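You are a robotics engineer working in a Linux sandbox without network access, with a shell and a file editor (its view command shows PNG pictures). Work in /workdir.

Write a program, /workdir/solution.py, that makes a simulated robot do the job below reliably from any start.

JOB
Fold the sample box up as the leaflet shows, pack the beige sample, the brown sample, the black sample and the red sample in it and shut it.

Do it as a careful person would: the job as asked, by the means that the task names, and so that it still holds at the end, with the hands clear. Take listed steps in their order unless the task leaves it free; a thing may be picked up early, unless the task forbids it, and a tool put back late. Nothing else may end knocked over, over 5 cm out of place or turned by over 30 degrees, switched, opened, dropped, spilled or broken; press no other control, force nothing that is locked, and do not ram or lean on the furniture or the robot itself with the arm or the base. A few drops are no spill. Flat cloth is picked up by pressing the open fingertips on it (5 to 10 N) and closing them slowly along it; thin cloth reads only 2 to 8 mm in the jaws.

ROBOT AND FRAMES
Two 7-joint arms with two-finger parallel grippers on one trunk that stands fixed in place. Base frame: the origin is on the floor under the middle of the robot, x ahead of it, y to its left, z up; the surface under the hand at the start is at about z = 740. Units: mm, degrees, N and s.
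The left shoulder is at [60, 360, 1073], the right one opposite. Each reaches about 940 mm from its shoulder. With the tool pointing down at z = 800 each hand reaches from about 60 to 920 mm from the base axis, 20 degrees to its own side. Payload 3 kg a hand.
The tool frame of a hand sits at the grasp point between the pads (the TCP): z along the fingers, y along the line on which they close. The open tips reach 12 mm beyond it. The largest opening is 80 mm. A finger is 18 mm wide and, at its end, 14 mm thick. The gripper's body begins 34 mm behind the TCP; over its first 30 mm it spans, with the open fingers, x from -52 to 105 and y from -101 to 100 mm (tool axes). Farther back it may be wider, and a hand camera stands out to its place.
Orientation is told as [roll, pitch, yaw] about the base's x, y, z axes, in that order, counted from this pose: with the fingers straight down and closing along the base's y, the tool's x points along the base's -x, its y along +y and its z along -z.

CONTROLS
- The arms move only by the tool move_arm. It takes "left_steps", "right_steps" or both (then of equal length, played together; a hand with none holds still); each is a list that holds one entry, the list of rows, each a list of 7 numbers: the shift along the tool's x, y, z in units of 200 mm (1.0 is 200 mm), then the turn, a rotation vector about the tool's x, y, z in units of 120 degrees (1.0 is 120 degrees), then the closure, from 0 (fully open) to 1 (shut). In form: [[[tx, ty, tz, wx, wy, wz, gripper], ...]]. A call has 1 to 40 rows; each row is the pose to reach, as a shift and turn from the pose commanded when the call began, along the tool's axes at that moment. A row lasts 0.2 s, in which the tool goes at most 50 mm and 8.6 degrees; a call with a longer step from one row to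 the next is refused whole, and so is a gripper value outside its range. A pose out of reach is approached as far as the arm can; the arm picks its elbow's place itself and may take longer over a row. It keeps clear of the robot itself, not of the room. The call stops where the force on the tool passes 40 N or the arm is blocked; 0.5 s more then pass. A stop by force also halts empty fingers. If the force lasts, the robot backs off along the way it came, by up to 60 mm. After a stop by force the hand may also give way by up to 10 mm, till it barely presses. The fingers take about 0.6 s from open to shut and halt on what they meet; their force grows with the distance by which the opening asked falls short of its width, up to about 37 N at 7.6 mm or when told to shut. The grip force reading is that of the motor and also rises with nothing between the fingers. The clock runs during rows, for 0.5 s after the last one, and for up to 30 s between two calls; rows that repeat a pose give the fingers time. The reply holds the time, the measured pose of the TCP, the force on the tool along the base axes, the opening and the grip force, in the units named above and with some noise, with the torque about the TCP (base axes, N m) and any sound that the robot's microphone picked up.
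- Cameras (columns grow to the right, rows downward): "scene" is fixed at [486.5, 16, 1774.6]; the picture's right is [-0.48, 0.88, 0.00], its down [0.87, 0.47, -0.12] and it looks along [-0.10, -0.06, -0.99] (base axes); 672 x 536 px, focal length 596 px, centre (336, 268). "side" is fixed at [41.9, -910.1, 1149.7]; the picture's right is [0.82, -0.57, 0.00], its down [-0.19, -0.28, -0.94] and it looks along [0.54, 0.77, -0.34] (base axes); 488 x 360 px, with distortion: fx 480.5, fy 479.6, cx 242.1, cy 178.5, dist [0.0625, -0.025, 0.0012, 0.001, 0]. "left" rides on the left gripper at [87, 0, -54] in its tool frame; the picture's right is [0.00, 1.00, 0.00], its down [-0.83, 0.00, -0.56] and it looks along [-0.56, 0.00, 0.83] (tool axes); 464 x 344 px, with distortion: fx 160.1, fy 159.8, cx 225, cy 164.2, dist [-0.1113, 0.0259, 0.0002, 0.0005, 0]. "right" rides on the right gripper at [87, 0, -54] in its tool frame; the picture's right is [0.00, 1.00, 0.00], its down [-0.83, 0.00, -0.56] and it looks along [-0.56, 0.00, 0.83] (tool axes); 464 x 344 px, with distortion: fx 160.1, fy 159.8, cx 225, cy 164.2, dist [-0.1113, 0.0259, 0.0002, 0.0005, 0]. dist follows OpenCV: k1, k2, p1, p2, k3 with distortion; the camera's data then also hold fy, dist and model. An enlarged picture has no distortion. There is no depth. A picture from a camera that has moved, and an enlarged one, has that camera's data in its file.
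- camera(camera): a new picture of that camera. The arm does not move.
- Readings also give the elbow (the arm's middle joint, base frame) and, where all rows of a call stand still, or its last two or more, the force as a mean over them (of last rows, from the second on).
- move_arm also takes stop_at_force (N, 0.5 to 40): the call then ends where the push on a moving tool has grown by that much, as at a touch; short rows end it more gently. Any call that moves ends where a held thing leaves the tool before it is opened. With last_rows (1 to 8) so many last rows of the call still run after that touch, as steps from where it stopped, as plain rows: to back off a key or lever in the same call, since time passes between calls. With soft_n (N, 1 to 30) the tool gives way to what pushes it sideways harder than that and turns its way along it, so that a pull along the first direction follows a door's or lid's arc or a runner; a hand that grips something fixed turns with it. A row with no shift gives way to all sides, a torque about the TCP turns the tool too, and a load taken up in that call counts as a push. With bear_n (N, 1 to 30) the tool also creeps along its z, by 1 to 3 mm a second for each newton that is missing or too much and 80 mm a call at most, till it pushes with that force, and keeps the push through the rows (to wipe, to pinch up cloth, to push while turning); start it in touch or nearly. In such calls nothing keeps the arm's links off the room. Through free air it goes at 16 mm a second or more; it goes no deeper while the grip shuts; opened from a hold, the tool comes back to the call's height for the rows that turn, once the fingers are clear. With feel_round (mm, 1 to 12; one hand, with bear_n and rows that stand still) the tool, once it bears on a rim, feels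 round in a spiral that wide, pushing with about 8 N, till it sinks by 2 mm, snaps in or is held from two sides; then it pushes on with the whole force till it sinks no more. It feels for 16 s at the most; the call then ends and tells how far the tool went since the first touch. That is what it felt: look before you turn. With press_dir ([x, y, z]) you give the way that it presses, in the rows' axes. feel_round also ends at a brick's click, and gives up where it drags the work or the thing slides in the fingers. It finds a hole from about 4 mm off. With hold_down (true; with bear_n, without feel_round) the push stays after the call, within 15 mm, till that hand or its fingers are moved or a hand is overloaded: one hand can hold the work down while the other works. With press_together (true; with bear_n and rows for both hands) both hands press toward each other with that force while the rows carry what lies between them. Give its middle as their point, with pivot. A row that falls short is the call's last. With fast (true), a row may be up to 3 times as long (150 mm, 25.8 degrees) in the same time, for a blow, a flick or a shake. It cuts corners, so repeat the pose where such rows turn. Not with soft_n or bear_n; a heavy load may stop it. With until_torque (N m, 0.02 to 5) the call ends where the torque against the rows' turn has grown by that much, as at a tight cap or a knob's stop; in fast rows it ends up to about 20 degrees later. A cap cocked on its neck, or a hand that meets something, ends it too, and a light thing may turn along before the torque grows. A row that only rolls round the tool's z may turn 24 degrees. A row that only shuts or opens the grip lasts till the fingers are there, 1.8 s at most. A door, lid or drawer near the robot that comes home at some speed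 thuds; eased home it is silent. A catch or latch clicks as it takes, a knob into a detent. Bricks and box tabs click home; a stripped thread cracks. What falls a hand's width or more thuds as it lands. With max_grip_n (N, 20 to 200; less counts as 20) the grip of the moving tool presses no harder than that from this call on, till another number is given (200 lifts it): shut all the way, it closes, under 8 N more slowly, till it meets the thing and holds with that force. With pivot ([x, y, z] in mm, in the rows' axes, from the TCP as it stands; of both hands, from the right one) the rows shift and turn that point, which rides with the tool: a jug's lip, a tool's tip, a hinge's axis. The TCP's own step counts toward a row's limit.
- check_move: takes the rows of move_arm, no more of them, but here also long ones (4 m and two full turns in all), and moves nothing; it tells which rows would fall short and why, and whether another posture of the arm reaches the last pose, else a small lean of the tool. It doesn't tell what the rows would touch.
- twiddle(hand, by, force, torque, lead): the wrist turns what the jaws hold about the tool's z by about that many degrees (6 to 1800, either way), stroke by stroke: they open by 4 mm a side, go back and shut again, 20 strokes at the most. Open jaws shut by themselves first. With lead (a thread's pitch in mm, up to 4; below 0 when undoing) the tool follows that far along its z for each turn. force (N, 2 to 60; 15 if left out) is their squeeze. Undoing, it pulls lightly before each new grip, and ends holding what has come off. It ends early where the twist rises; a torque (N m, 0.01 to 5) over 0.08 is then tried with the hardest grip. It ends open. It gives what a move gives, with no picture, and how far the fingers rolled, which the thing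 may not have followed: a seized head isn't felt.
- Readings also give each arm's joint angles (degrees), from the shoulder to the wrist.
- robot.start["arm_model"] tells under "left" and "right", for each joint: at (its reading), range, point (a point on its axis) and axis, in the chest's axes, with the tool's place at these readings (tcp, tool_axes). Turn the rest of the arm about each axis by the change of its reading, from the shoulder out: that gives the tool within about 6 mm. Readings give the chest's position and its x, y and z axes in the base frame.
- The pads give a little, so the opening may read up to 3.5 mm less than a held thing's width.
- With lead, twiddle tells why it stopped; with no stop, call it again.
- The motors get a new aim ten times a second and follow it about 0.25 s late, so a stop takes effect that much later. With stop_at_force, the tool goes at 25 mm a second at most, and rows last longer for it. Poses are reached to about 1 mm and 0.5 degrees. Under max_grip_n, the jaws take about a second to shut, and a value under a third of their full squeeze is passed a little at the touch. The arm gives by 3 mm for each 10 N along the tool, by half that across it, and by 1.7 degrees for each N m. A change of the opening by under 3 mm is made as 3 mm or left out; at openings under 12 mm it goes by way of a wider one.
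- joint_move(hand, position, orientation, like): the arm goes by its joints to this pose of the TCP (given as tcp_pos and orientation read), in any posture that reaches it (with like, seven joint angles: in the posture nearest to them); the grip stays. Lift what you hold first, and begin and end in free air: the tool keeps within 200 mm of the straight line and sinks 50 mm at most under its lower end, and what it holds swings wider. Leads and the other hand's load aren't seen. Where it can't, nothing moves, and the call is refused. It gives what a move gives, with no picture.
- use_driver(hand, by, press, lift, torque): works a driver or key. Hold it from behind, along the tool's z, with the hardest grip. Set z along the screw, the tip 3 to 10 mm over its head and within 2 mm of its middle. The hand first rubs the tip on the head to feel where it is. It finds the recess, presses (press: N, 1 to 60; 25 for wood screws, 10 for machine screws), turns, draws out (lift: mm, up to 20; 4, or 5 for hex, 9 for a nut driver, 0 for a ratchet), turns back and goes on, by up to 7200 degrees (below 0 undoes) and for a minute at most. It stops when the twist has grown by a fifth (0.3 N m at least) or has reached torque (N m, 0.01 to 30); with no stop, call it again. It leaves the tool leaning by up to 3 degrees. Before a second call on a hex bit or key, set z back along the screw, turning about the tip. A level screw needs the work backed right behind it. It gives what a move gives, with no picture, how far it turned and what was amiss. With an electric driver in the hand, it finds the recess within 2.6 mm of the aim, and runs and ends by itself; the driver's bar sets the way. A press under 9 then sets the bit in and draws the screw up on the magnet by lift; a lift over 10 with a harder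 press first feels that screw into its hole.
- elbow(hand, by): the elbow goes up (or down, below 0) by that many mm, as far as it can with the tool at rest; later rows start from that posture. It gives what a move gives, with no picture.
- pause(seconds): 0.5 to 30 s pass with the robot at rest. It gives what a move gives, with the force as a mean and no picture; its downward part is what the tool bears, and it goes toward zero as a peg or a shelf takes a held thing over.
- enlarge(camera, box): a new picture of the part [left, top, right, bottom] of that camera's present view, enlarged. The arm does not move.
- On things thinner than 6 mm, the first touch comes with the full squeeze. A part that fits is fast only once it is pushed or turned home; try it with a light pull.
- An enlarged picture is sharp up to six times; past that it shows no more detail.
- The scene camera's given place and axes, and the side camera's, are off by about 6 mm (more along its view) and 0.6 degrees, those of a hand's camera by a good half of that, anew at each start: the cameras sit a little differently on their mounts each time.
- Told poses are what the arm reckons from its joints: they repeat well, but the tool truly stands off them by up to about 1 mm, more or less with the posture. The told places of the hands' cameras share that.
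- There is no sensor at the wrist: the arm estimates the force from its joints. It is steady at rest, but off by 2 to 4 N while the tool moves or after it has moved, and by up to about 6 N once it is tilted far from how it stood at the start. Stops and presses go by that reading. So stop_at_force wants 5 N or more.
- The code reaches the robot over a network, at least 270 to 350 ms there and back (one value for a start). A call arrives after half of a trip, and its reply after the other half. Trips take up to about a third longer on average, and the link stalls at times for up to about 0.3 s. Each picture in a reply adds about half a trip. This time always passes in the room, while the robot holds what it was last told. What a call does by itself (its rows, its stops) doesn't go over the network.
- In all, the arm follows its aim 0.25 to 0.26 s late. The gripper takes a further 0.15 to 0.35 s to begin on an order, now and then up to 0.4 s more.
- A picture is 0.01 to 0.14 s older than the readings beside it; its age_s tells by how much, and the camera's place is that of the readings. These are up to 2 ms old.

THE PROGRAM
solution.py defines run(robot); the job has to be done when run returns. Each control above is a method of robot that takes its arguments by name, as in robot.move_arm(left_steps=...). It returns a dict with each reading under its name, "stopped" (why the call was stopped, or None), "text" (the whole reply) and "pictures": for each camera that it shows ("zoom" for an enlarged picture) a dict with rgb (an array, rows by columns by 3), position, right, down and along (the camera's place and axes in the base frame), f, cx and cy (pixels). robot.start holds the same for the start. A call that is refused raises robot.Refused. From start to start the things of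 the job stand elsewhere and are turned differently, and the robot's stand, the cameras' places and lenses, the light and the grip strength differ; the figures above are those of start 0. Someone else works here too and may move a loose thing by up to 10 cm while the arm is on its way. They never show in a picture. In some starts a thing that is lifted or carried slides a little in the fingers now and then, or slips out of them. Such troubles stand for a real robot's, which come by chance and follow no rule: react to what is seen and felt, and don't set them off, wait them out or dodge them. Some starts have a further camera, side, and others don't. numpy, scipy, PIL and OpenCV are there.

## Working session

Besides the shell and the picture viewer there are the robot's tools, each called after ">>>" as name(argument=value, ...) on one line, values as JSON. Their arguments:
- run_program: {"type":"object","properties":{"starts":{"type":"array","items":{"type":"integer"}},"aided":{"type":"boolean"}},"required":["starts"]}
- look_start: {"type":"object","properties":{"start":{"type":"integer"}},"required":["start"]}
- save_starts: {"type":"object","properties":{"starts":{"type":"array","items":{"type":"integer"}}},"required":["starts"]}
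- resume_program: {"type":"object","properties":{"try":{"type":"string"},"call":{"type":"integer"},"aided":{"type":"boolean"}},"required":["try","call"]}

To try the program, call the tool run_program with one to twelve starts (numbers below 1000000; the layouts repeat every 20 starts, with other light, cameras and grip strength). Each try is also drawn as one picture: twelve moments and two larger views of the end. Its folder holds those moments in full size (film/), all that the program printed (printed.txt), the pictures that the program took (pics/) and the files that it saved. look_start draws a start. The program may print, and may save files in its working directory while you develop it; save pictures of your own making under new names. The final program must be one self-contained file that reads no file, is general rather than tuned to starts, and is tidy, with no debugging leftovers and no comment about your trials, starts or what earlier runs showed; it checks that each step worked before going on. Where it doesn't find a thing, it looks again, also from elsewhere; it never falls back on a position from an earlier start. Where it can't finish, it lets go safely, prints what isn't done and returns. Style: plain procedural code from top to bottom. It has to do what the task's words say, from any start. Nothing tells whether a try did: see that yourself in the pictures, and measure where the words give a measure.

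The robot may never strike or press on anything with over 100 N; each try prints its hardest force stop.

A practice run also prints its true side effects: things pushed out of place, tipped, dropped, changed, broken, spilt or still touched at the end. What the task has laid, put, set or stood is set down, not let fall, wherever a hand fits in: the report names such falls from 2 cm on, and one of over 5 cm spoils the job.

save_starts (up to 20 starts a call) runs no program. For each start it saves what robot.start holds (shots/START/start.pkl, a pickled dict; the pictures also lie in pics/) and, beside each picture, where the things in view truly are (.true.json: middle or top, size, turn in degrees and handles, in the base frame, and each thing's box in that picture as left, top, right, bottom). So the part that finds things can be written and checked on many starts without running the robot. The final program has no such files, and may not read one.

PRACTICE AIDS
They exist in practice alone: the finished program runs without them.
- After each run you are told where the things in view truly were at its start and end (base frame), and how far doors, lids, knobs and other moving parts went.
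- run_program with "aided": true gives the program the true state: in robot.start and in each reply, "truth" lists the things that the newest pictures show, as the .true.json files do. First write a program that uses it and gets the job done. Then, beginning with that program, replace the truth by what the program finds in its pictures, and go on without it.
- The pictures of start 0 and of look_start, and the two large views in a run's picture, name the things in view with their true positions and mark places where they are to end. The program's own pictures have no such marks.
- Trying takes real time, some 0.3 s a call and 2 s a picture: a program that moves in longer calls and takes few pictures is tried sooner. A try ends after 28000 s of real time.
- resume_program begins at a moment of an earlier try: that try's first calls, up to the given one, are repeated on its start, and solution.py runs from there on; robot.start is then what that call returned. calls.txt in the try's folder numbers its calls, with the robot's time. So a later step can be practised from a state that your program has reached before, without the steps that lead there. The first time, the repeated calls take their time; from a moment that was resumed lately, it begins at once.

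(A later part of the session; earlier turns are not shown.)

>>> run_program(starts=[1,2,4,5,7,12,13,19], aided=true)

```text
start 1: the program ran to its end; ended at 508 s after 239 calls; force stops 3, the hardest at 47 N; side effects: none; picture: runs/052_start1/film.png
truly, at the start (base frame, mm): sample box middle [358.0, -285.0, 741.0], turned -177.0 degrees; sample middle [443.0, -17.0, 749.0], turned -157.0 degrees; sample box inside top [359.0, -286.0, 743.0], turned -177.0 degrees; sample middle [361.0, 87.0, 749.0], turned -63.0 degrees; sample middle [345.0, 220.0, 749.0], turned 116.0 degrees; sample middle [609.0, 140.0, 749.0], turned 37.0 degrees; sample box left back ear middle [473.0, -384.0, 741.0], turned to 0.0 degrees (shut 90.0, open 0.0); sample box left side middle [469.0, -280.0, 741.0], turned to 0.0 degrees (shut 90.0, open 0.0); sample box left lid wing middle [468.0, -488.0, 741.0], turned to 0.0 degrees (shut 90.0, open 0.0); leaflet middle [734.0, -181.0, 873.0], turned -90.0 degrees; sample box back wall middle [363.0, -390.0, 741.0], turned to -0.0 degrees (shut 90.0, open 0.0); sample box left front ear middle [463.0, -172.0, 741.0], turned to -0.0 degrees (shut 90.0, open 0.0); sample box lid middle [368.0, -490.0, 741.0], turned to 0.0 degrees (shut 90.0, open 0.0); sample box front wall middle [353.0, -180.0, 741.0], turned to -0.0 degrees (shut 90.0, open 0.0); sample box wall top middle [352.0, -153.0, 741.0], turned to -0.0 degrees (shut 90.0, open 0.0); sample box lid flap middle [373.0, -585.0, 741.0], turned to 0.0 degrees (shut 90.0, open 0.0)
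truly, at the end (base frame, mm): sample box middle [419.0, 216.0, 756.0], turned -179.0 degrees; sample middle [742.0, 168.0, 749.0], turned -157.0 degrees; sample box inside top [419.0, 214.0, 758.0], turned -179.0 degrees; sample middle [563.0, 275.0, 749.0], turned -63.0 degrees; sample middle [452.0, 277.0, 749.0], turned 116.0 degrees; sample middle [632.0, 159.0, 749.0], turned 37.0 degrees; sample box inner wall middle [417.0, 297.0, 819.0], turned to 81.7 degrees (shut 90.0, open 0.0); sample box wall top middle [417.0, 320.0, 813.0], turned to 29.3 degrees (shut 90.0, open 0.0); sample box left front ear middle [477.0, 294.0, 794.0], turned to 84.1 degrees (shut 90.0, open 0.0); sample box front wall middle [417.0, 309.0, 789.0], turned to 51.9 degrees (shut 90.0, open 0.0); sample box left side middle [508.0, 214.0, 780.0], turned to 84.1 degrees (shut 90.0, open 0.0); sample box right front ear middle [358.0, 291.0, 794.0], turned to 84.9 degrees (shut 90.0, open 0.0); sample box right side middle [330.0, 211.0, 780.0], turned to 85.0 degrees (shut 90.0, open 0.0); sample box left back ear middle [483.0, 132.0, 770.0], turned to 81.8 degrees (shut 90.0, open 0.0); sample box right back ear middle [358.0, 131.0, 770.0], turned to 84.2 degrees (shut 90.0, open 0.0); sample box back wall middle [421.0, 112.0, 744.0], turned to 6.9 degrees (shut 90.0, open 0.0)
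truly, parts that move: sample box left back ear turns from 90 (shut) to 0 (open) degrees: 0 at the start, -14.4 to 152.8 on the way, 81.8 at the end; sample box left side turns from 90 (shut) to 0 (open) degrees: 0 at the start, 0 to 141.4 on the way, 84.1 at the end; sample box left lid wing turns from 90 (shut) to 0 (open) degrees: 0 at the start, 0 to 0.9 on the way, 0.9 at the end; sample box back wall turns from 90 (shut) to 0 (open) degrees: -0 at the start, -1 to 16.6 on the way, 6.9 at the end; sample box left front ear turns from 90 (shut) to 0 (open) degrees: -0 at the start, -14.4 to 155.1 on the way, 84.1 at the end; sample box lid turns from 90 (shut) to 0 (open) degrees: 0 at the start, -1.9 to 2.8 on the way, 1 at the end; sample box front wall turns from 90 (shut) to 0 (open) degrees: -0 at the start, -0 to 92.1 on the way, 51.9 at the end; sample box wall top turns from 90 (shut) to 0 (open) degrees: -0 at the start, -3.1 to 59.1 on the way, 29.3 at the end
lock the front wall: the tabs were not heard to click
lock the front wall: the front wall is 35 mm thick between the fingers
lock the front wall: the box was not seen clearly
Stopped: could not lock the front wall.  Not done: locking the front wall, folding the wings and the flap, raising the back wall, packing the samples, shutting the lid.

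start 2: the program ran to its end; ended at 564 s after 280 calls; force stops 2, the hardest at 46 N; side effects: sample box front is still touched; sample box inner is still touched; picture: runs/052_start2/film.png
truly, at the start (base frame, mm): sample box middle [542.0, -235.0, 741.0], turned 179.0 degrees; sample middle [728.0, 211.0, 749.0], turned 142.0 degrees; sample box inside top [542.0, -236.0, 743.0], turned 179.0 degrees; sample middle [499.0, 140.0, 749.0], turned -111.0 degrees; sample middle [535.0, 24.0, 749.0], turned 73.0 degrees; sample middle [801.0, 21.0, 749.0], turned -41.0 degrees; sample box back wall middle [540.0, -340.0, 741.0], turned to -0.0 degrees (shut 90.0, open 0.0); sample box left side middle [652.0, -237.0, 741.0], turned to 0.0 degrees (shut 90.0, open 0.0); sample box left back ear middle [650.0, -341.0, 741.0], turned to 0.0 degrees (shut 90.0, open 0.0); sample box front wall middle [544.0, -129.0, 741.0], turned to -0.0 degrees (shut 90.0, open 0.0); sample box lid middle [538.0, -440.0, 741.0], turned to 0.0 degrees (shut 90.0, open 0.0); sample box right side middle [432.0, -233.0, 741.0], turned to -0.0 degrees (shut 90.0, open 0.0); sample box left lid wing middle [638.0, -445.0, 741.0], turned to 0.0 degrees (shut 90.0, open 0.0); sample box right back ear middle [430.0, -337.0, 741.0], turned to 0.0 degrees (shut 90.0, open 0.0); sample box left front ear middle [654.0, -129.0, 741.0], turned to -0.0 degrees (shut 90.0, open 0.0); sample box wall top middle [545.0, -102.0, 741.0], turned to -0.0 degrees (shut 90.0, open 0.0)
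truly, at the end (base frame, mm): sample box middle [500.0, 206.0, 824.0], turned -179.0 degrees; sample middle [759.0, 271.0, 749.0], turned 143.0 degrees; sample box inside top [500.0, 204.0, 825.0], turned -179.0 degrees; sample middle [498.0, 281.0, 749.0], turned -112.0 degrees; sample middle [610.0, 280.0, 749.0], turned 73.0 degrees; sample middle [778.0, 171.0, 749.0], turned -36.0 degrees; sample box left front ear middle [556.0, 276.0, 870.0], turned to 88.4 degrees (shut 90.0, open 0.0); sample box inner wall middle [498.0, 271.0, 893.0], turned to 143.8 degrees (shut 90.0, open 0.0); sample box front wall middle [498.0, 287.0, 871.0], turned to 66.7 degrees (shut 90.0, open 0.0); sample box wall top middle [498.0, 291.0, 897.0], turned to -28.6 degrees (shut 90.0, open 0.0); sample box left side middle [586.0, 200.0, 847.0], turned to 90.2 degrees (shut 90.0, open 0.0); sample box right front ear middle [441.0, 274.0, 869.0], turned to 88.4 degrees (shut 90.0, open 0.0); sample box left back ear middle [561.0, 122.0, 823.0], turned to 82.7 degrees (shut 90.0, open 0.0); sample box right side middle [413.0, 198.0, 846.0], turned to 90.2 degrees (shut 90.0, open 0.0); sample box back wall middle [501.0, 105.0, 796.0], turned to 6.6 degrees (shut 90.0, open 0.0); sample box right back ear middle [441.0, 120.0, 822.0], turned to 82.1 degrees (shut 90.0, open 0.0)
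truly, parts that move: sample box back wall turns from 90 (shut) to 0 (open) degrees: -0 at the start, -0.1 to 15.9 on the way, 6.6 at the end; sample box left side turns from 90 (shut) to 0 (open) degrees: 0 at the start, 0 to 141.6 on the way, 90.2 at the end; sample box left back ear turns from 90 (shut) to 0 (open) degrees: 0 at the start, -14.9 to 152.7 on the way, 82.7 at the end; sample box front wall turns from 90 (shut) to 0 (open) degrees: -0 at the start, -0 to 91.8 on the way, 66.7 at the end; sample box lid turns from 90 (shut) to 0 (open) degrees: 0 at the start, -0.1 to 1 on the way, 0.8 at the end; sample box right side turns from 90 (shut) to 0 (open) degrees: -0 at the start, -0 to 143.7 on the way, 90.2 at the end; sample box left lid wing turns from 90 (shut) to 0 (open) degrees: 0 at the start, 0 to 0.9 on the way, 0.7 at the end; sample box right back ear turns from 90 (shut) to 0 (open) degrees: 0 at the start, -21.3 to 152.3 on the way, 82.1 at the end
move the red sample aside: the sample slipped out of the fingers
lock the front wall: the tabs were not heard to click
lock the front wall: the tabs were not heard to click
lock the front wall: the front wall is 34 mm thick between the fingers
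Stopped: could not lock the front wall.  Not done: locking the front wall, folding the wings and the flap, raising the back wall, packing the samples, shutting the lid.

start 4: the program ran to its end; ended at 982 s after 442 calls; force stops 3, the hardest at 46 N; side effects: none; picture: runs/052_start4/film.png
truly, at the start (base frame, mm): sample box middle [608.0, -133.0, 741.0], turned -169.0 degrees; sample middle [411.0, 203.0, 749.0], turned -64.0 degrees; sample box inside top [608.0, -135.0, 743.0], turned -169.0 degrees; sample middle [406.0, -32.0, 749.0], turned 37.0 degrees; sample middle [525.0, 257.0, 749.0], turned 22.0 degrees; sample middle [546.0, 141.0, 749.0], turned 45.0 degrees; leaflet middle [855.0, -166.0, 873.0], turned -81.0 degrees; sample box left side middle [716.0, -113.0, 741.0], turned to 0.0 degrees (shut 90.0, open 0.0); sample box back wall middle [627.0, -237.0, 741.0], turned to -0.0 degrees (shut 90.0, open 0.0); sample box left back ear middle [735.0, -216.0, 741.0], turned to 0.0 degrees (shut 90.0, open 0.0); sample box front wall middle [588.0, -30.0, 741.0], turned to -0.0 degrees (shut 90.0, open 0.0); sample box left front ear middle [696.0, -7.0, 741.0], turned to -0.0 degrees (shut 90.0, open 0.0); sample box right side middle [500.0, -154.0, 741.0], turned to 0.0 degrees (shut 90.0, open 0.0); sample box wall top middle [583.0, -4.0, 741.0], turned to -0.0 degrees (shut 90.0, open 0.0); sample box right back ear middle [519.0, -257.0, 741.0], turned to 0.0 degrees (shut 90.0, open 0.0); sample box inner wall middle [578.0, 22.0, 741.0], turned to 0.0 degrees (shut 90.0, open 0.0)
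truly, at the end (base frame, mm): sample box middle [530.0, 14.0, 741.0], turned -180.0 degrees; sample middle [476.0, 25.0, 752.0], turned -91.0 degrees; sample box inside top [530.0, 13.0, 743.0], turned -180.0 degrees; sample middle [529.0, 32.0, 752.0], turned 95.0 degrees; sample middle [582.0, 34.0, 752.0], turned 85.0 degrees; sample middle [533.0, -24.0, 752.0], turned 6.0 degrees; sample box wall top middle [530.0, 93.0, 789.0], turned to 86.1 degrees (shut 90.0, open 0.0); sample box front wall middle [530.0, 96.0, 765.0], turned to 89.4 degrees (shut 90.0, open 0.0); sample box inner wall middle [530.0, 89.0, 766.0], turned to 93.0 degrees (shut 90.0, open 0.0); sample box right front ear middle [472.0, 92.0, 765.0], turned to 89.6 degrees (shut 90.0, open 0.0); sample box left front ear middle [587.0, 93.0, 765.0], turned to 89.6 degrees (shut 90.0, open 0.0); sample box lid flap middle [531.0, -45.0, 925.0], turned to 74.4 degrees (shut 90.0, open 0.0); sample box right side middle [443.0, 14.0, 765.0], turned to 89.1 degrees (shut 90.0, open 0.0); sample box left side middle [616.0, 15.0, 765.0], turned to 90.8 degrees (shut 90.0, open 0.0); sample box lid middle [531.0, -82.0, 850.0], turned to 56.8 degrees (shut 90.0, open 0.0); sample box right lid wing middle [449.0, -64.0, 849.0], turned to 91.3 degrees (shut 90.0, open 0.0)
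truly, parts that move: sample box left side turns from 90 (shut) to 0 (open) degrees: 0 at the start, 0 to 142.1 on the way, 90.8 at the end; sample box back wall turns from 90 (shut) to 0 (open) degrees: -0 at the start, -0.1 to 84.5 on the way, 46.7 at the end; sample box left back ear turns from 90 (shut) to 0 (open) degrees: 0 at the start, -16.7 to 163.7 on the way, 97.1 at the end; sample box front wall turns from 90 (shut) to 0 (open) degrees: -0 at the start, -0 to 91.4 on the way, 89.4 at the end; sample box left front ear turns from 90 (shut) to 0 (open) degrees: -0 at the start, -16.7 to 152 on the way, 89.6 at the end; sample box right side turns from 90 (shut) to 0 (open) degrees: 0 at the start, 0 to 144.4 on the way, 89.1 at the end; sample box wall top turns from 90 (shut) to 0 (open) degrees: -0 at the start, -0.5 to 96.8 on the way, 86.1 at the end; sample box right back ear turns from 90 (shut) to 0 (open) degrees: 0 at the start, -23 to 148.3 on the way, 95.6 at the end
shut the lid: stopped in row 8 (left hand): the force on the tool passed its limit at 40 N (the readings are from after the stop); the commanded pose is now the measured one
shut the lid: stopped in row 12 (right hand): the force on the tool passed its limit at 46 N (the readings are from after the stop); the commanded pose is now the measured one
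shut the lid: stopped in row 12 (right hand): the force on the tool passed its limit at 45 N (the readings are from after the stop); the commanded pose is now the measured one
Stopped: could not shut the lid.  Not done: shutting the lid.

start 5: the program ran to its end; ended at 328 s after 166 calls; force stops 4, the hardest at 40 N; side effects: none; picture: runs/052_start5/film.png
truly, at the start (base frame, mm): sample box middle [388.0, -197.0, 741.0], turned 174.0 degrees; sample middle [542.0, 206.0, 749.0], turned 38.0 degrees; sample box inside top [388.0, -199.0, 743.0], turned 174.0 degrees; sample middle [336.0, 262.0, 749.0], turned 175.0 degrees; sample middle [448.0, 137.0, 749.0], turned 74.0 degrees; sample middle [356.0, 118.0, 749.0], turned -160.0 degrees; leaflet middle [706.0, -84.0, 873.0], turned -83.0 degrees; sample box left side middle [498.0, -209.0, 741.0], turned to 0.0 degrees (shut 90.0, open 0.0); sample box left back ear middle [486.0, -313.0, 741.0], turned to 0.0 degrees (shut 90.0, open 0.0); sample box left front ear middle [509.0, -102.0, 741.0], turned to -0.0 degrees (shut 90.0, open 0.0); sample box left lid wing middle [465.0, -415.0, 741.0], turned to 0.0 degrees (shut 90.0, open 0.0); sample box back wall middle [377.0, -302.0, 741.0], turned to -0.0 degrees (shut 90.0, open 0.0); sample box front wall middle [400.0, -93.0, 741.0], turned to -0.0 degrees (shut 90.0, open 0.0); sample box wall top middle [403.0, -66.0, 741.0], turned to -0.0 degrees (shut 90.0, open 0.0); sample box inner wall middle [405.0, -40.0, 741.0], turned to 0.0 degrees (shut 90.0, open 0.0); sample box lid middle [366.0, -401.0, 741.0], turned to 0.0 degrees (shut 90.0, open 0.0)
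truly, at the end (base frame, mm): sample box middle [362.0, -21.0, 742.0], turned -180.0 degrees; sample middle [589.0, 251.0, 749.0], turned 38.0 degrees; sample box inside top [362.0, -23.0, 743.0], turned -180.0 degrees; sample middle [336.0, 262.0, 749.0], turned 175.0 degrees; sample middle [448.0, 281.0, 749.0], turned 74.0 degrees; sample middle [540.0, 352.0, 749.0], turned -160.0 degrees; sample box lid flap middle [364.0, -322.0, 742.0], turned to 0.4 degrees (shut 90.0, open 0.0); sample box left front ear middle [455.0, 87.0, 765.0], turned to -10.9 degrees (shut 90.0, open 0.0); sample box inner wall middle [361.0, 138.0, 741.0], turned to 0.4 degrees (shut 90.0, open 0.0); sample box wall top middle [361.0, 111.0, 742.0], turned to -0.4 degrees (shut 90.0, open 0.0); sample box left lid wing middle [463.0, -229.0, 742.0], turned to 0.9 degrees (shut 90.0, open 0.0); sample box front wall middle [361.0, 84.0, 742.0], turned to 0.0 degrees (shut 90.0, open 0.0); sample box lid middle [363.0, -226.0, 741.0], turned to 0.0 degrees (shut 90.0, open 0.0); sample box right front ear middle [268.0, 85.0, 765.0], turned to -10.3 degrees (shut 90.0, open 0.0); sample box left side middle [450.0, -20.0, 765.0], turned to 85.8 degrees (shut 90.0, open 0.0); sample box right lid wing middle [263.0, -230.0, 742.0], turned to 0.8 degrees (shut 90.0, open 0.0)
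truly, parts that move: sample box left side turns from 90 (shut) to 0 (open) degrees: 0 at the start, 0 to 145.5 on the way, 85.8 at the end; sample box left back ear turns from 90 (shut) to 0 (open) degrees: 0 at the start, -26 to 0 on the way, -10.9 at the end; sample box left front ear turns from 90 (shut) to 0 (open) degrees: -0 at the start, -26 to -0 on the way, -10.9 at the end; sample box left lid wing turns from 90 (shut) to 0 (open) degrees: 0 at the start, 0 to 1 on the way, 0.9 at the end; sample box back wall turns from 90 (shut) to 0 (open) degrees: -0 at the start, -0 to 0.1 on the way, 0 at the end; sample box front wall turns from 90 (shut) to 0 (open) degrees: -0 at the start, -0 to 0.3 on the way, 0 at the end; sample box wall top turns from 90 (shut) to 0 (open) degrees: -0 at the start, -0.5 to -0 on the way, -0.4 at the end; sample box inner wall turns from 90 (shut) to 0 (open) degrees: 0 at the start, 0 to 0.6 on the way, 0.4 at the end
fold a back ear in: the ear still stands out
fold a back ear in: the ear still stands out
fold a back ear in: the ear still stands out
Stopped: could not fold a back ear in.  Not done: folding the ears, locking the front wall, folding the wings and the flap, raising the back wall, packing the samples, shutting the lid.

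start 7: the program ran to its end; ended at 178 s after 93 calls; force stops 1, the hardest at 40 N; side effects: none; picture: runs/052_start7/film.png
truly, at the start (base frame, mm): sample box middle [410.0, -145.0, 741.0], turned 168.0 degrees; sample middle [483.0, 99.0, 749.0], turned -15.0 degrees; sample box inside top [410.0, -147.0, 743.0], turned 168.0 degrees; sample middle [392.0, 235.0, 749.0], turned -33.0 degrees; sample middle [588.0, 62.0, 749.0], turned -95.0 degrees; sample middle [612.0, 271.0, 749.0], turned -58.0 degrees; sample box left side middle [518.0, -169.0, 741.0], turned to 0.0 degrees (shut 90.0, open 0.0); sample box left back ear middle [495.0, -271.0, 741.0], turned to 0.0 degrees (shut 90.0, open 0.0); sample box back wall middle [388.0, -248.0, 741.0], turned to -0.0 degrees (shut 90.0, open 0.0); sample box left front ear middle [541.0, -64.0, 741.0], turned to -0.0 degrees (shut 90.0, open 0.0); sample box front wall middle [433.0, -42.0, 741.0], turned to -0.0 degrees (shut 90.0, open 0.0); sample box left lid wing middle [463.0, -370.0, 741.0], turned to 0.0 degrees (shut 90.0, open 0.0); sample box wall top middle [439.0, -16.0, 741.0], turned to -0.0 degrees (shut 90.0, open 0.0); sample box lid middle [366.0, -346.0, 741.0], turned to 0.0 degrees (shut 90.0, open 0.0); sample box right side middle [303.0, -121.0, 741.0], turned to 0.0 degrees (shut 90.0, open 0.0); sample box inner wall middle [444.0, 10.0, 741.0], turned to 0.0 degrees (shut 90.0, open 0.0)
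truly, at the end (base frame, mm): sample box middle [419.0, -121.0, 742.0], turned 170.0 degrees; sample middle [531.0, 360.0, 749.0], turned -15.0 degrees; sample box inside top [418.0, -122.0, 743.0], turned 170.0 degrees; sample middle [451.0, 281.0, 749.0], turned -33.0 degrees; sample middle [719.0, 312.0, 749.0], turned -95.0 degrees; sample middle [612.0, 271.0, 749.0], turned -58.0 degrees; sample box left lid wing middle [480.0, -344.0, 742.0], turned to 0.3 degrees (shut 90.0, open 0.0); sample box lid flap middle [365.0, -417.0, 742.0], turned to 0.2 degrees (shut 90.0, open 0.0); sample box lid middle [382.0, -323.0, 741.0], turned to 0.0 degrees (shut 90.0, open 0.0); sample box left back ear middle [508.0, -243.0, 742.0], turned to 0.0 degrees (shut 90.0, open 0.0); sample box back wall middle [400.0, -224.0, 741.0], turned to -0.0 degrees (shut 90.0, open 0.0); sample box right lid wing middle [283.0, -308.0, 742.0], turned to 0.4 degrees (shut 90.0, open 0.0); sample box right back ear middle [292.0, -204.0, 742.0], turned to 0.0 degrees (shut 90.0, open 0.0); sample box left side middle [527.0, -140.0, 742.0], turned to 0.2 degrees (shut 90.0, open 0.0); sample box right side middle [310.0, -101.0, 742.0], turned to 0.2 degrees (shut 90.0, open 0.0); sample box inner wall middle [447.0, 35.0, 742.0], turned to 0.0 degrees (shut 90.0, open 0.0)
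truly, parts that move: sample box left side turns from 90 (shut) to 0 (open) degrees: 0 at the start, 0 to 0.2 on the way, 0.2 at the end; sample box left back ear turns from 90 (shut) to 0 (open) degrees: 0 at the start, 0 to 0 on the way, 0 at the end; sample box back wall turns from 90 (shut) to 0 (open) degrees: -0 at the start, -0 to -0 on the way, -0 at the end; sample box left front ear turns from 90 (shut) to 0 (open) degrees: -0 at the start, -0 to -0 on the way, 0 at the end; sample box front wall turns from 90 (shut) to 0 (open) degrees: -0 at the start, -0 to 0.1 on the way, 0.1 at the end; sample box left lid wing turns from 90 (shut) to 0 (open) degrees: 0 at the start, 0 to 0.3 on the way, 0.3 at the end; sample box wall top turns from 90 (shut) to 0 (open) degrees: -0 at the start, -0 to -0 on the way, 0 at the end; sample box lid turns from 90 (shut) to 0 (open) degrees: 0 at the start, 0 to 0 on the way, 0 at the end
slide the blank to its place: the box was not seen clearly
slide the blank to its place: the box was not seen clearly
slide the blank to its place: the box was not seen clearly
Stopped: could not slide the blank to its place.  Not done: laying the blank out, folding the sides, folding the ears, locking the front wall, folding the wings and the flap, raising the back wall, packing the samples, shutting the lid.

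start 12: the program ran to its end; ended at 553 s after 263 calls; force stops 2, the hardest at 44 N; side effects: sample box front is still touched; sample box inner is still touched; picture: runs/052_start12/film.png
truly, at the start (base frame, mm): sample box middle [433.0, -136.0, 741.0], turned -141.0 degrees; sample middle [347.0, 308.0, 749.0], turned 61.0 degrees; sample box inside top [434.0, -137.0, 743.0], turned -141.0 degrees; sample middle [435.0, 181.0, 749.0], turned -97.0 degrees; sample middle [547.0, 171.0, 749.0], turned -8.0 degrees; sample middle [347.0, 150.0, 749.0], turned 15.0 degrees; sample box left back ear middle [584.0, -149.0, 741.0], turned to 0.0 degrees (shut 90.0, open 0.0); sample box left lid wing middle [641.0, -237.0, 741.0], turned to 0.0 degrees (shut 90.0, open 0.0); sample box left side middle [519.0, -67.0, 741.0], turned to 0.0 degrees (shut 90.0, open 0.0); sample box back wall middle [498.0, -218.0, 741.0], turned to -0.0 degrees (shut 90.0, open 0.0); sample box lid middle [560.0, -296.0, 741.0], turned to 0.0 degrees (shut 90.0, open 0.0); leaflet middle [855.0, -78.0, 873.0], turned -76.0 degrees; sample box left front ear middle [452.0, 17.0, 741.0], turned to -0.0 degrees (shut 90.0, open 0.0); sample box lid flap middle [620.0, -371.0, 741.0], turned to 0.0 degrees (shut 90.0, open 0.0); sample box right back ear middle [412.0, -286.0, 741.0], turned to 0.0 degrees (shut 90.0, open 0.0); sample box right lid wing middle [484.0, -361.0, 741.0], turned to 0.0 degrees (shut 90.0, open 0.0)
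truly, at the end (base frame, mm): sample box middle [444.0, 209.0, 836.0], turned -178.0 degrees; sample middle [347.0, 308.0, 749.0], turned 61.0 degrees; sample box inside top [444.0, 207.0, 837.0], turned -178.0 degrees; sample middle [459.0, 279.0, 749.0], turned -99.0 degrees; sample middle [569.0, 280.0, 749.0], turned -8.0 degrees; sample middle [448.0, 392.0, 749.0], turned 16.0 degrees; sample box left front ear middle [498.0, 282.0, 877.0], turned to 89.1 degrees (shut 90.0, open 0.0); sample box inner wall middle [442.0, 269.0, 897.0], turned to 126.4 degrees (shut 90.0, open 0.0); sample box front wall middle [441.0, 288.0, 879.0], turned to 76.7 degrees (shut 90.0, open 0.0); sample box wall top middle [441.0, 288.0, 906.0], turned to -5.0 degrees (shut 90.0, open 0.0); sample box left side middle [530.0, 206.0, 859.0], turned to 90.9 degrees (shut 90.0, open 0.0); sample box right front ear middle [385.0, 278.0, 877.0], turned to 89.1 degrees (shut 90.0, open 0.0); sample box left back ear middle [506.0, 126.0, 840.0], turned to 83.1 degrees (shut 90.0, open 0.0); sample box right side middle [358.0, 200.0, 859.0], turned to 91.0 degrees (shut 90.0, open 0.0); sample box back wall middle [447.0, 106.0, 815.0], turned to 6.0 degrees (shut 90.0, open 0.0); sample box right back ear middle [387.0, 122.0, 840.0], turned to 83.4 degrees (shut 90.0, open 0.0)
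truly, parts that move: sample box left back ear turns from 90 (shut) to 0 (open) degrees: 0 at the start, -22.1 to 153.9 on the way, 83.1 at the end; sample box left lid wing turns from 90 (shut) to 0 (open) degrees: 0 at the start, 0 to 0.8 on the way, 0.6 at the end; sample box left side turns from 90 (shut) to 0 (open) degrees: 0 at the start, 0 to 144 on the way, 90.9 at the end; sample box back wall turns from 90 (shut) to 0 (open) degrees: -0 at the start, -0.1 to 15.2 on the way, 6 at the end; sample box lid turns from 90 (shut) to 0 (open) degrees: 0 at the start, -0.1 to 2.5 on the way, 1.5 at the end; sample box left front ear turns from 90 (shut) to 0 (open) degrees: -0 at the start, -22.1 to 153.1 on the way, 89.1 at the end; sample box lid flap turns from 90 (shut) to 0 (open) degrees: 0 at the start, 0 to 0.4 on the way, 0.3 at the end; sample box right back ear turns from 90 (shut) to 0 (open) degrees: 0 at the start, -19.6 to 154.5 on the way, 83.4 at the end
lock the front wall: the tabs were not heard to click
lock the front wall: the tabs were not heard to click
lock the front wall: the front wall is 35 mm thick between the fingers
Stopped: could not lock the front wall.  Not done: locking the front wall, folding the wings and the flap, raising the back wall, packing the samples, shutting the lid.

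start 13: the program ran to its end; ended at 537 s after 260 calls; force stops 4, the hardest at 44 N; side effects: sample box front is still touched; sample box inner is still touched; picture: runs/052_start13/film.png
truly, at the start (base frame, mm): sample box middle [531.0, -254.0, 741.0], turned -177.0 degrees; sample middle [401.0, 0.0, 749.0], turned 82.0 degrees; sample box inside top [532.0, -256.0, 743.0], turned -177.0 degrees; sample middle [296.0, -169.0, 749.0], turned -83.0 degrees; sample middle [512.0, 185.0, 749.0], turned 21.0 degrees; sample middle [522.0, 97.0, 749.0], turned 40.0 degrees; sample box right side middle [421.0, -259.0, 741.0], turned to 0.0 degrees (shut 90.0, open 0.0); sample box right front ear middle [417.0, -152.0, 741.0], turned to -0.0 degrees (shut 90.0, open 0.0); sample box right back ear middle [426.0, -363.0, 741.0], turned to 0.0 degrees (shut 90.0, open 0.0); sample box front wall middle [527.0, -149.0, 741.0], turned to -0.0 degrees (shut 90.0, open 0.0); sample box back wall middle [536.0, -359.0, 741.0], turned to -0.0 degrees (shut 90.0, open 0.0); sample box wall top middle [525.0, -122.0, 741.0], turned to -0.0 degrees (shut 90.0, open 0.0); sample box inner wall middle [524.0, -95.0, 741.0], turned to 0.0 degrees (shut 90.0, open 0.0); sample box left side middle [642.0, -249.0, 741.0], turned to 0.0 degrees (shut 90.0, open 0.0); sample box left front ear middle [636.0, -142.0, 741.0], turned to -0.0 degrees (shut 90.0, open 0.0); sample box right lid wing middle [441.0, -467.0, 741.0], turned to 0.0 degrees (shut 90.0, open 0.0)
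truly, at the end (base frame, mm): sample box middle [413.0, 206.0, 836.0], turned -177.0 degrees; sample middle [667.0, 220.0, 749.0], turned 82.0 degrees; sample box inside top [413.0, 204.0, 837.0], turned -177.0 degrees; sample middle [778.0, 244.0, 749.0], turned -82.0 degrees; sample middle [509.0, 283.0, 749.0], turned 20.0 degrees; sample middle [669.0, 111.0, 749.0], turned 40.0 degrees; sample box left front ear middle [466.0, 280.0, 878.0], turned to 88.9 degrees (shut 90.0, open 0.0); sample box inner wall middle [409.0, 265.0, 898.0], turned to 119.2 degrees (shut 90.0, open 0.0); sample box front wall middle [408.0, 285.0, 880.0], turned to 75.7 degrees (shut 90.0, open 0.0); sample box wall top middle [408.0, 285.0, 907.0], turned to 3.1 degrees (shut 90.0, open 0.0); sample box left side middle [499.0, 206.0, 859.0], turned to 90.3 degrees (shut 90.0, open 0.0); sample box right front ear middle [351.0, 273.0, 878.0], turned to 88.9 degrees (shut 90.0, open 0.0); sample box left back ear middle [478.0, 125.0, 839.0], turned to 81.2 degrees (shut 90.0, open 0.0); sample box right side middle [327.0, 195.0, 859.0], turned to 90.4 degrees (shut 90.0, open 0.0); sample box back wall middle [419.0, 104.0, 813.0], turned to 5.8 degrees (shut 90.0, open 0.0); sample box right back ear middle [358.0, 118.0, 839.0], turned to 82.3 degrees (shut 90.0, open 0.0)
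truly, parts that move: sample box right side turns from 90 (shut) to 0 (open) degrees: 0 at the start, 0 to 144.9 on the way, 90.4 at the end; sample box right front ear turns from 90 (shut) to 0 (open) degrees: -0 at the start, -24.4 to 154.2 on the way, 88.9 at the end; sample box right back ear turns from 90 (shut) to 0 (open) degrees: 0 at the start, -24.4 to 153.2 on the way, 82.3 at the end; sample box front wall turns from 90 (shut) to 0 (open) degrees: -0 at the start, -0 to 92.7 on the way, 75.7 at the end; sample box back wall turns from 90 (shut) to 0 (open) degrees: -0 at the start, -0.1 to 16.4 on the way, 5.8 at the end; sample box wall top turns from 90 (shut) to 0 (open) degrees: -0 at the start, -0.3 to 73.1 on the way, 3.1 at the end; sample box inner wall turns from 90 (shut) to 0 (open) degrees: 0 at the start, 0 to 126.9 on the way, 119.2 at the end; sample box left side turns from 90 (shut) to 0 (open) degrees: 0 at the start, 0 to 144.3 on the way, 90.3 at the end
lock the front wall: the tabs were not heard to click
lock the front wall: stopped in row 2 (right hand): the force on the tool passed its limit at 40 N (the readings are from after the stop); the commanded pose is now the measured one
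lock the front wall: the front wall is 36 mm thick between the fingers
Stopped: could not lock the front wall.  Not done: locking the front wall, folding the wings and the flap, raising the back wall, packing the samples, shutting the lid.

start 19: the program ran to its end; ended at 935 s after 437 calls; force stops 1, the hardest at 40 N; side effects: none; picture: runs/052_start19/film.png
truly, at the start (base frame, mm): sample box middle [660.0, -255.0, 741.0], turned 173.0 degrees; sample middle [799.0, 26.0, 749.0], turned 10.0 degrees; sample box inside top [660.0, -256.0, 743.0], turned 173.0 degrees; sample middle [615.0, 87.0, 749.0], turned -107.0 degrees; sample middle [643.0, 247.0, 749.0], turned -47.0 degrees; sample middle [765.0, 253.0, 749.0], turned -84.0 degrees; sample box back wall middle [648.0, -359.0, 741.0], turned to -0.0 degrees (shut 90.0, open 0.0); sample box right back ear middle [539.0, -346.0, 741.0], turned to 0.0 degrees (shut 90.0, open 0.0); sample box right side middle [551.0, -242.0, 741.0], turned to 0.0 degrees (shut 90.0, open 0.0); sample box lid middle [636.0, -459.0, 741.0], turned to 0.0 degrees (shut 90.0, open 0.0); sample box right lid wing middle [537.0, -450.0, 741.0], turned to 0.0 degrees (shut 90.0, open 0.0); sample box left back ear middle [757.0, -371.0, 741.0], turned to 0.0 degrees (shut 90.0, open 0.0); sample box front wall middle [672.0, -150.0, 741.0], turned to -0.0 degrees (shut 90.0, open 0.0); sample box left side middle [770.0, -267.0, 741.0], turned to 0.0 degrees (shut 90.0, open 0.0); sample box right front ear middle [563.0, -135.0, 741.0], turned to -0.0 degrees (shut 90.0, open 0.0); sample box wall top middle [675.0, -123.0, 741.0], turned to -0.0 degrees (shut 90.0, open 0.0)
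truly, at the end (base frame, mm): sample box middle [654.0, -12.0, 741.0], turned 178.0 degrees; sample middle [603.0, -1.0, 752.0], turned 88.0 degrees; sample box inside top [654.0, -14.0, 743.0], turned 178.0 degrees; sample middle [653.0, -3.0, 752.0], turned -91.0 degrees; sample middle [709.0, -5.0, 752.0], turned -92.0 degrees; sample middle [652.0, -61.0, 752.0], turned 177.0 degrees; sample box wall top middle [656.0, 67.0, 789.0], turned to 86.9 degrees (shut 90.0, open 0.0); sample box right front ear middle [599.0, 68.0, 765.0], turned to 89.6 degrees (shut 90.0, open 0.0); sample box front wall middle [656.0, 70.0, 765.0], turned to 89.4 degrees (shut 90.0, open 0.0); sample box inner wall middle [656.0, 63.0, 766.0], turned to 92.2 degrees (shut 90.0, open 0.0); sample box lid flap middle [656.0, 59.0, 763.0], turned to 87.6 degrees (shut 90.0, open 0.0); sample box left front ear middle [714.0, 65.0, 765.0], turned to 89.6 degrees (shut 90.0, open 0.0); sample box right side middle [567.0, -10.0, 765.0], turned to 89.5 degrees (shut 90.0, open 0.0); sample box right lid wing middle [572.0, -13.0, 767.0], turned to 89.4 degrees (shut 90.0, open 0.0); sample box lid middle [654.0, -17.0, 785.0], turned to 92.6 degrees (shut 90.0, open 0.0); sample box left lid wing middle [736.0, -17.0, 767.0], turned to 89.8 degrees (shut 90.0, open 0.0)
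truly, parts that move: sample box back wall turns from 90 (shut) to 0 (open) degrees: -0 at the start, -0.2 to 90.6 on the way, 89.8 at the end; sample box right back ear turns from 90 (shut) to 0 (open) degrees: 0 at the start, -18.9 to 152.4 on the way, 89.6 at the end; sample box right side turns from 90 (shut) to 0 (open) degrees: 0 at the start, 0 to 142.9 on the way, 89.5 at the end; sample box lid turns from 90 (shut) to 0 (open) degrees: 0 at the start, -0.1 to 92.6 on the way, 92.6 at the end; sample box right lid wing turns from 90 (shut) to 0 (open) degrees: 0 at the start, 0 to 152 on the way, 89.4 at the end; sample box left back ear turns from 90 (shut) to 0 (open) degrees: 0 at the start, -14.8 to 151.8 on the way, 89.6 at the end; sample box front wall turns from 90 (shut) to 0 (open) degrees: -0 at the start, -0 to 91.6 on the way, 89.4 at the end; sample box left side turns from 90 (shut) to 0 (open) degrees: 0 at the start, 0 to 141.6 on the way, 89.4 at the end
The box is folded, packed and shut.
```

```bash
cd /workdir && ls && wc -l dev/*.py
```

```text
__pycache__
dev
pics
runs
shots
solution.py
start0
     7 dev/chk.py
    67 dev/dry.py
    23 dev/e1.py
    12 dev/e2.py
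    19 dev/e3.py
    19 dev/e4_shut.py
    19 dev/e5.py
    99 dev/hook.py
    49 dev/kin.py
   368 dev/lib.py
    89 dev/model.py
    53 dev/off.py
    20 dev/ov.py
    97 dev/p0_head.py
   193 dev/p1_motion.py
   247 dev/p2_vision.py
   135 dev/p2b_things.py
   636 dev/p3_job.py
    24 dev/pol.py
    20 dev/st1.py
    21 dev/tops.py
    12 dev/view.py
  2229 total
```

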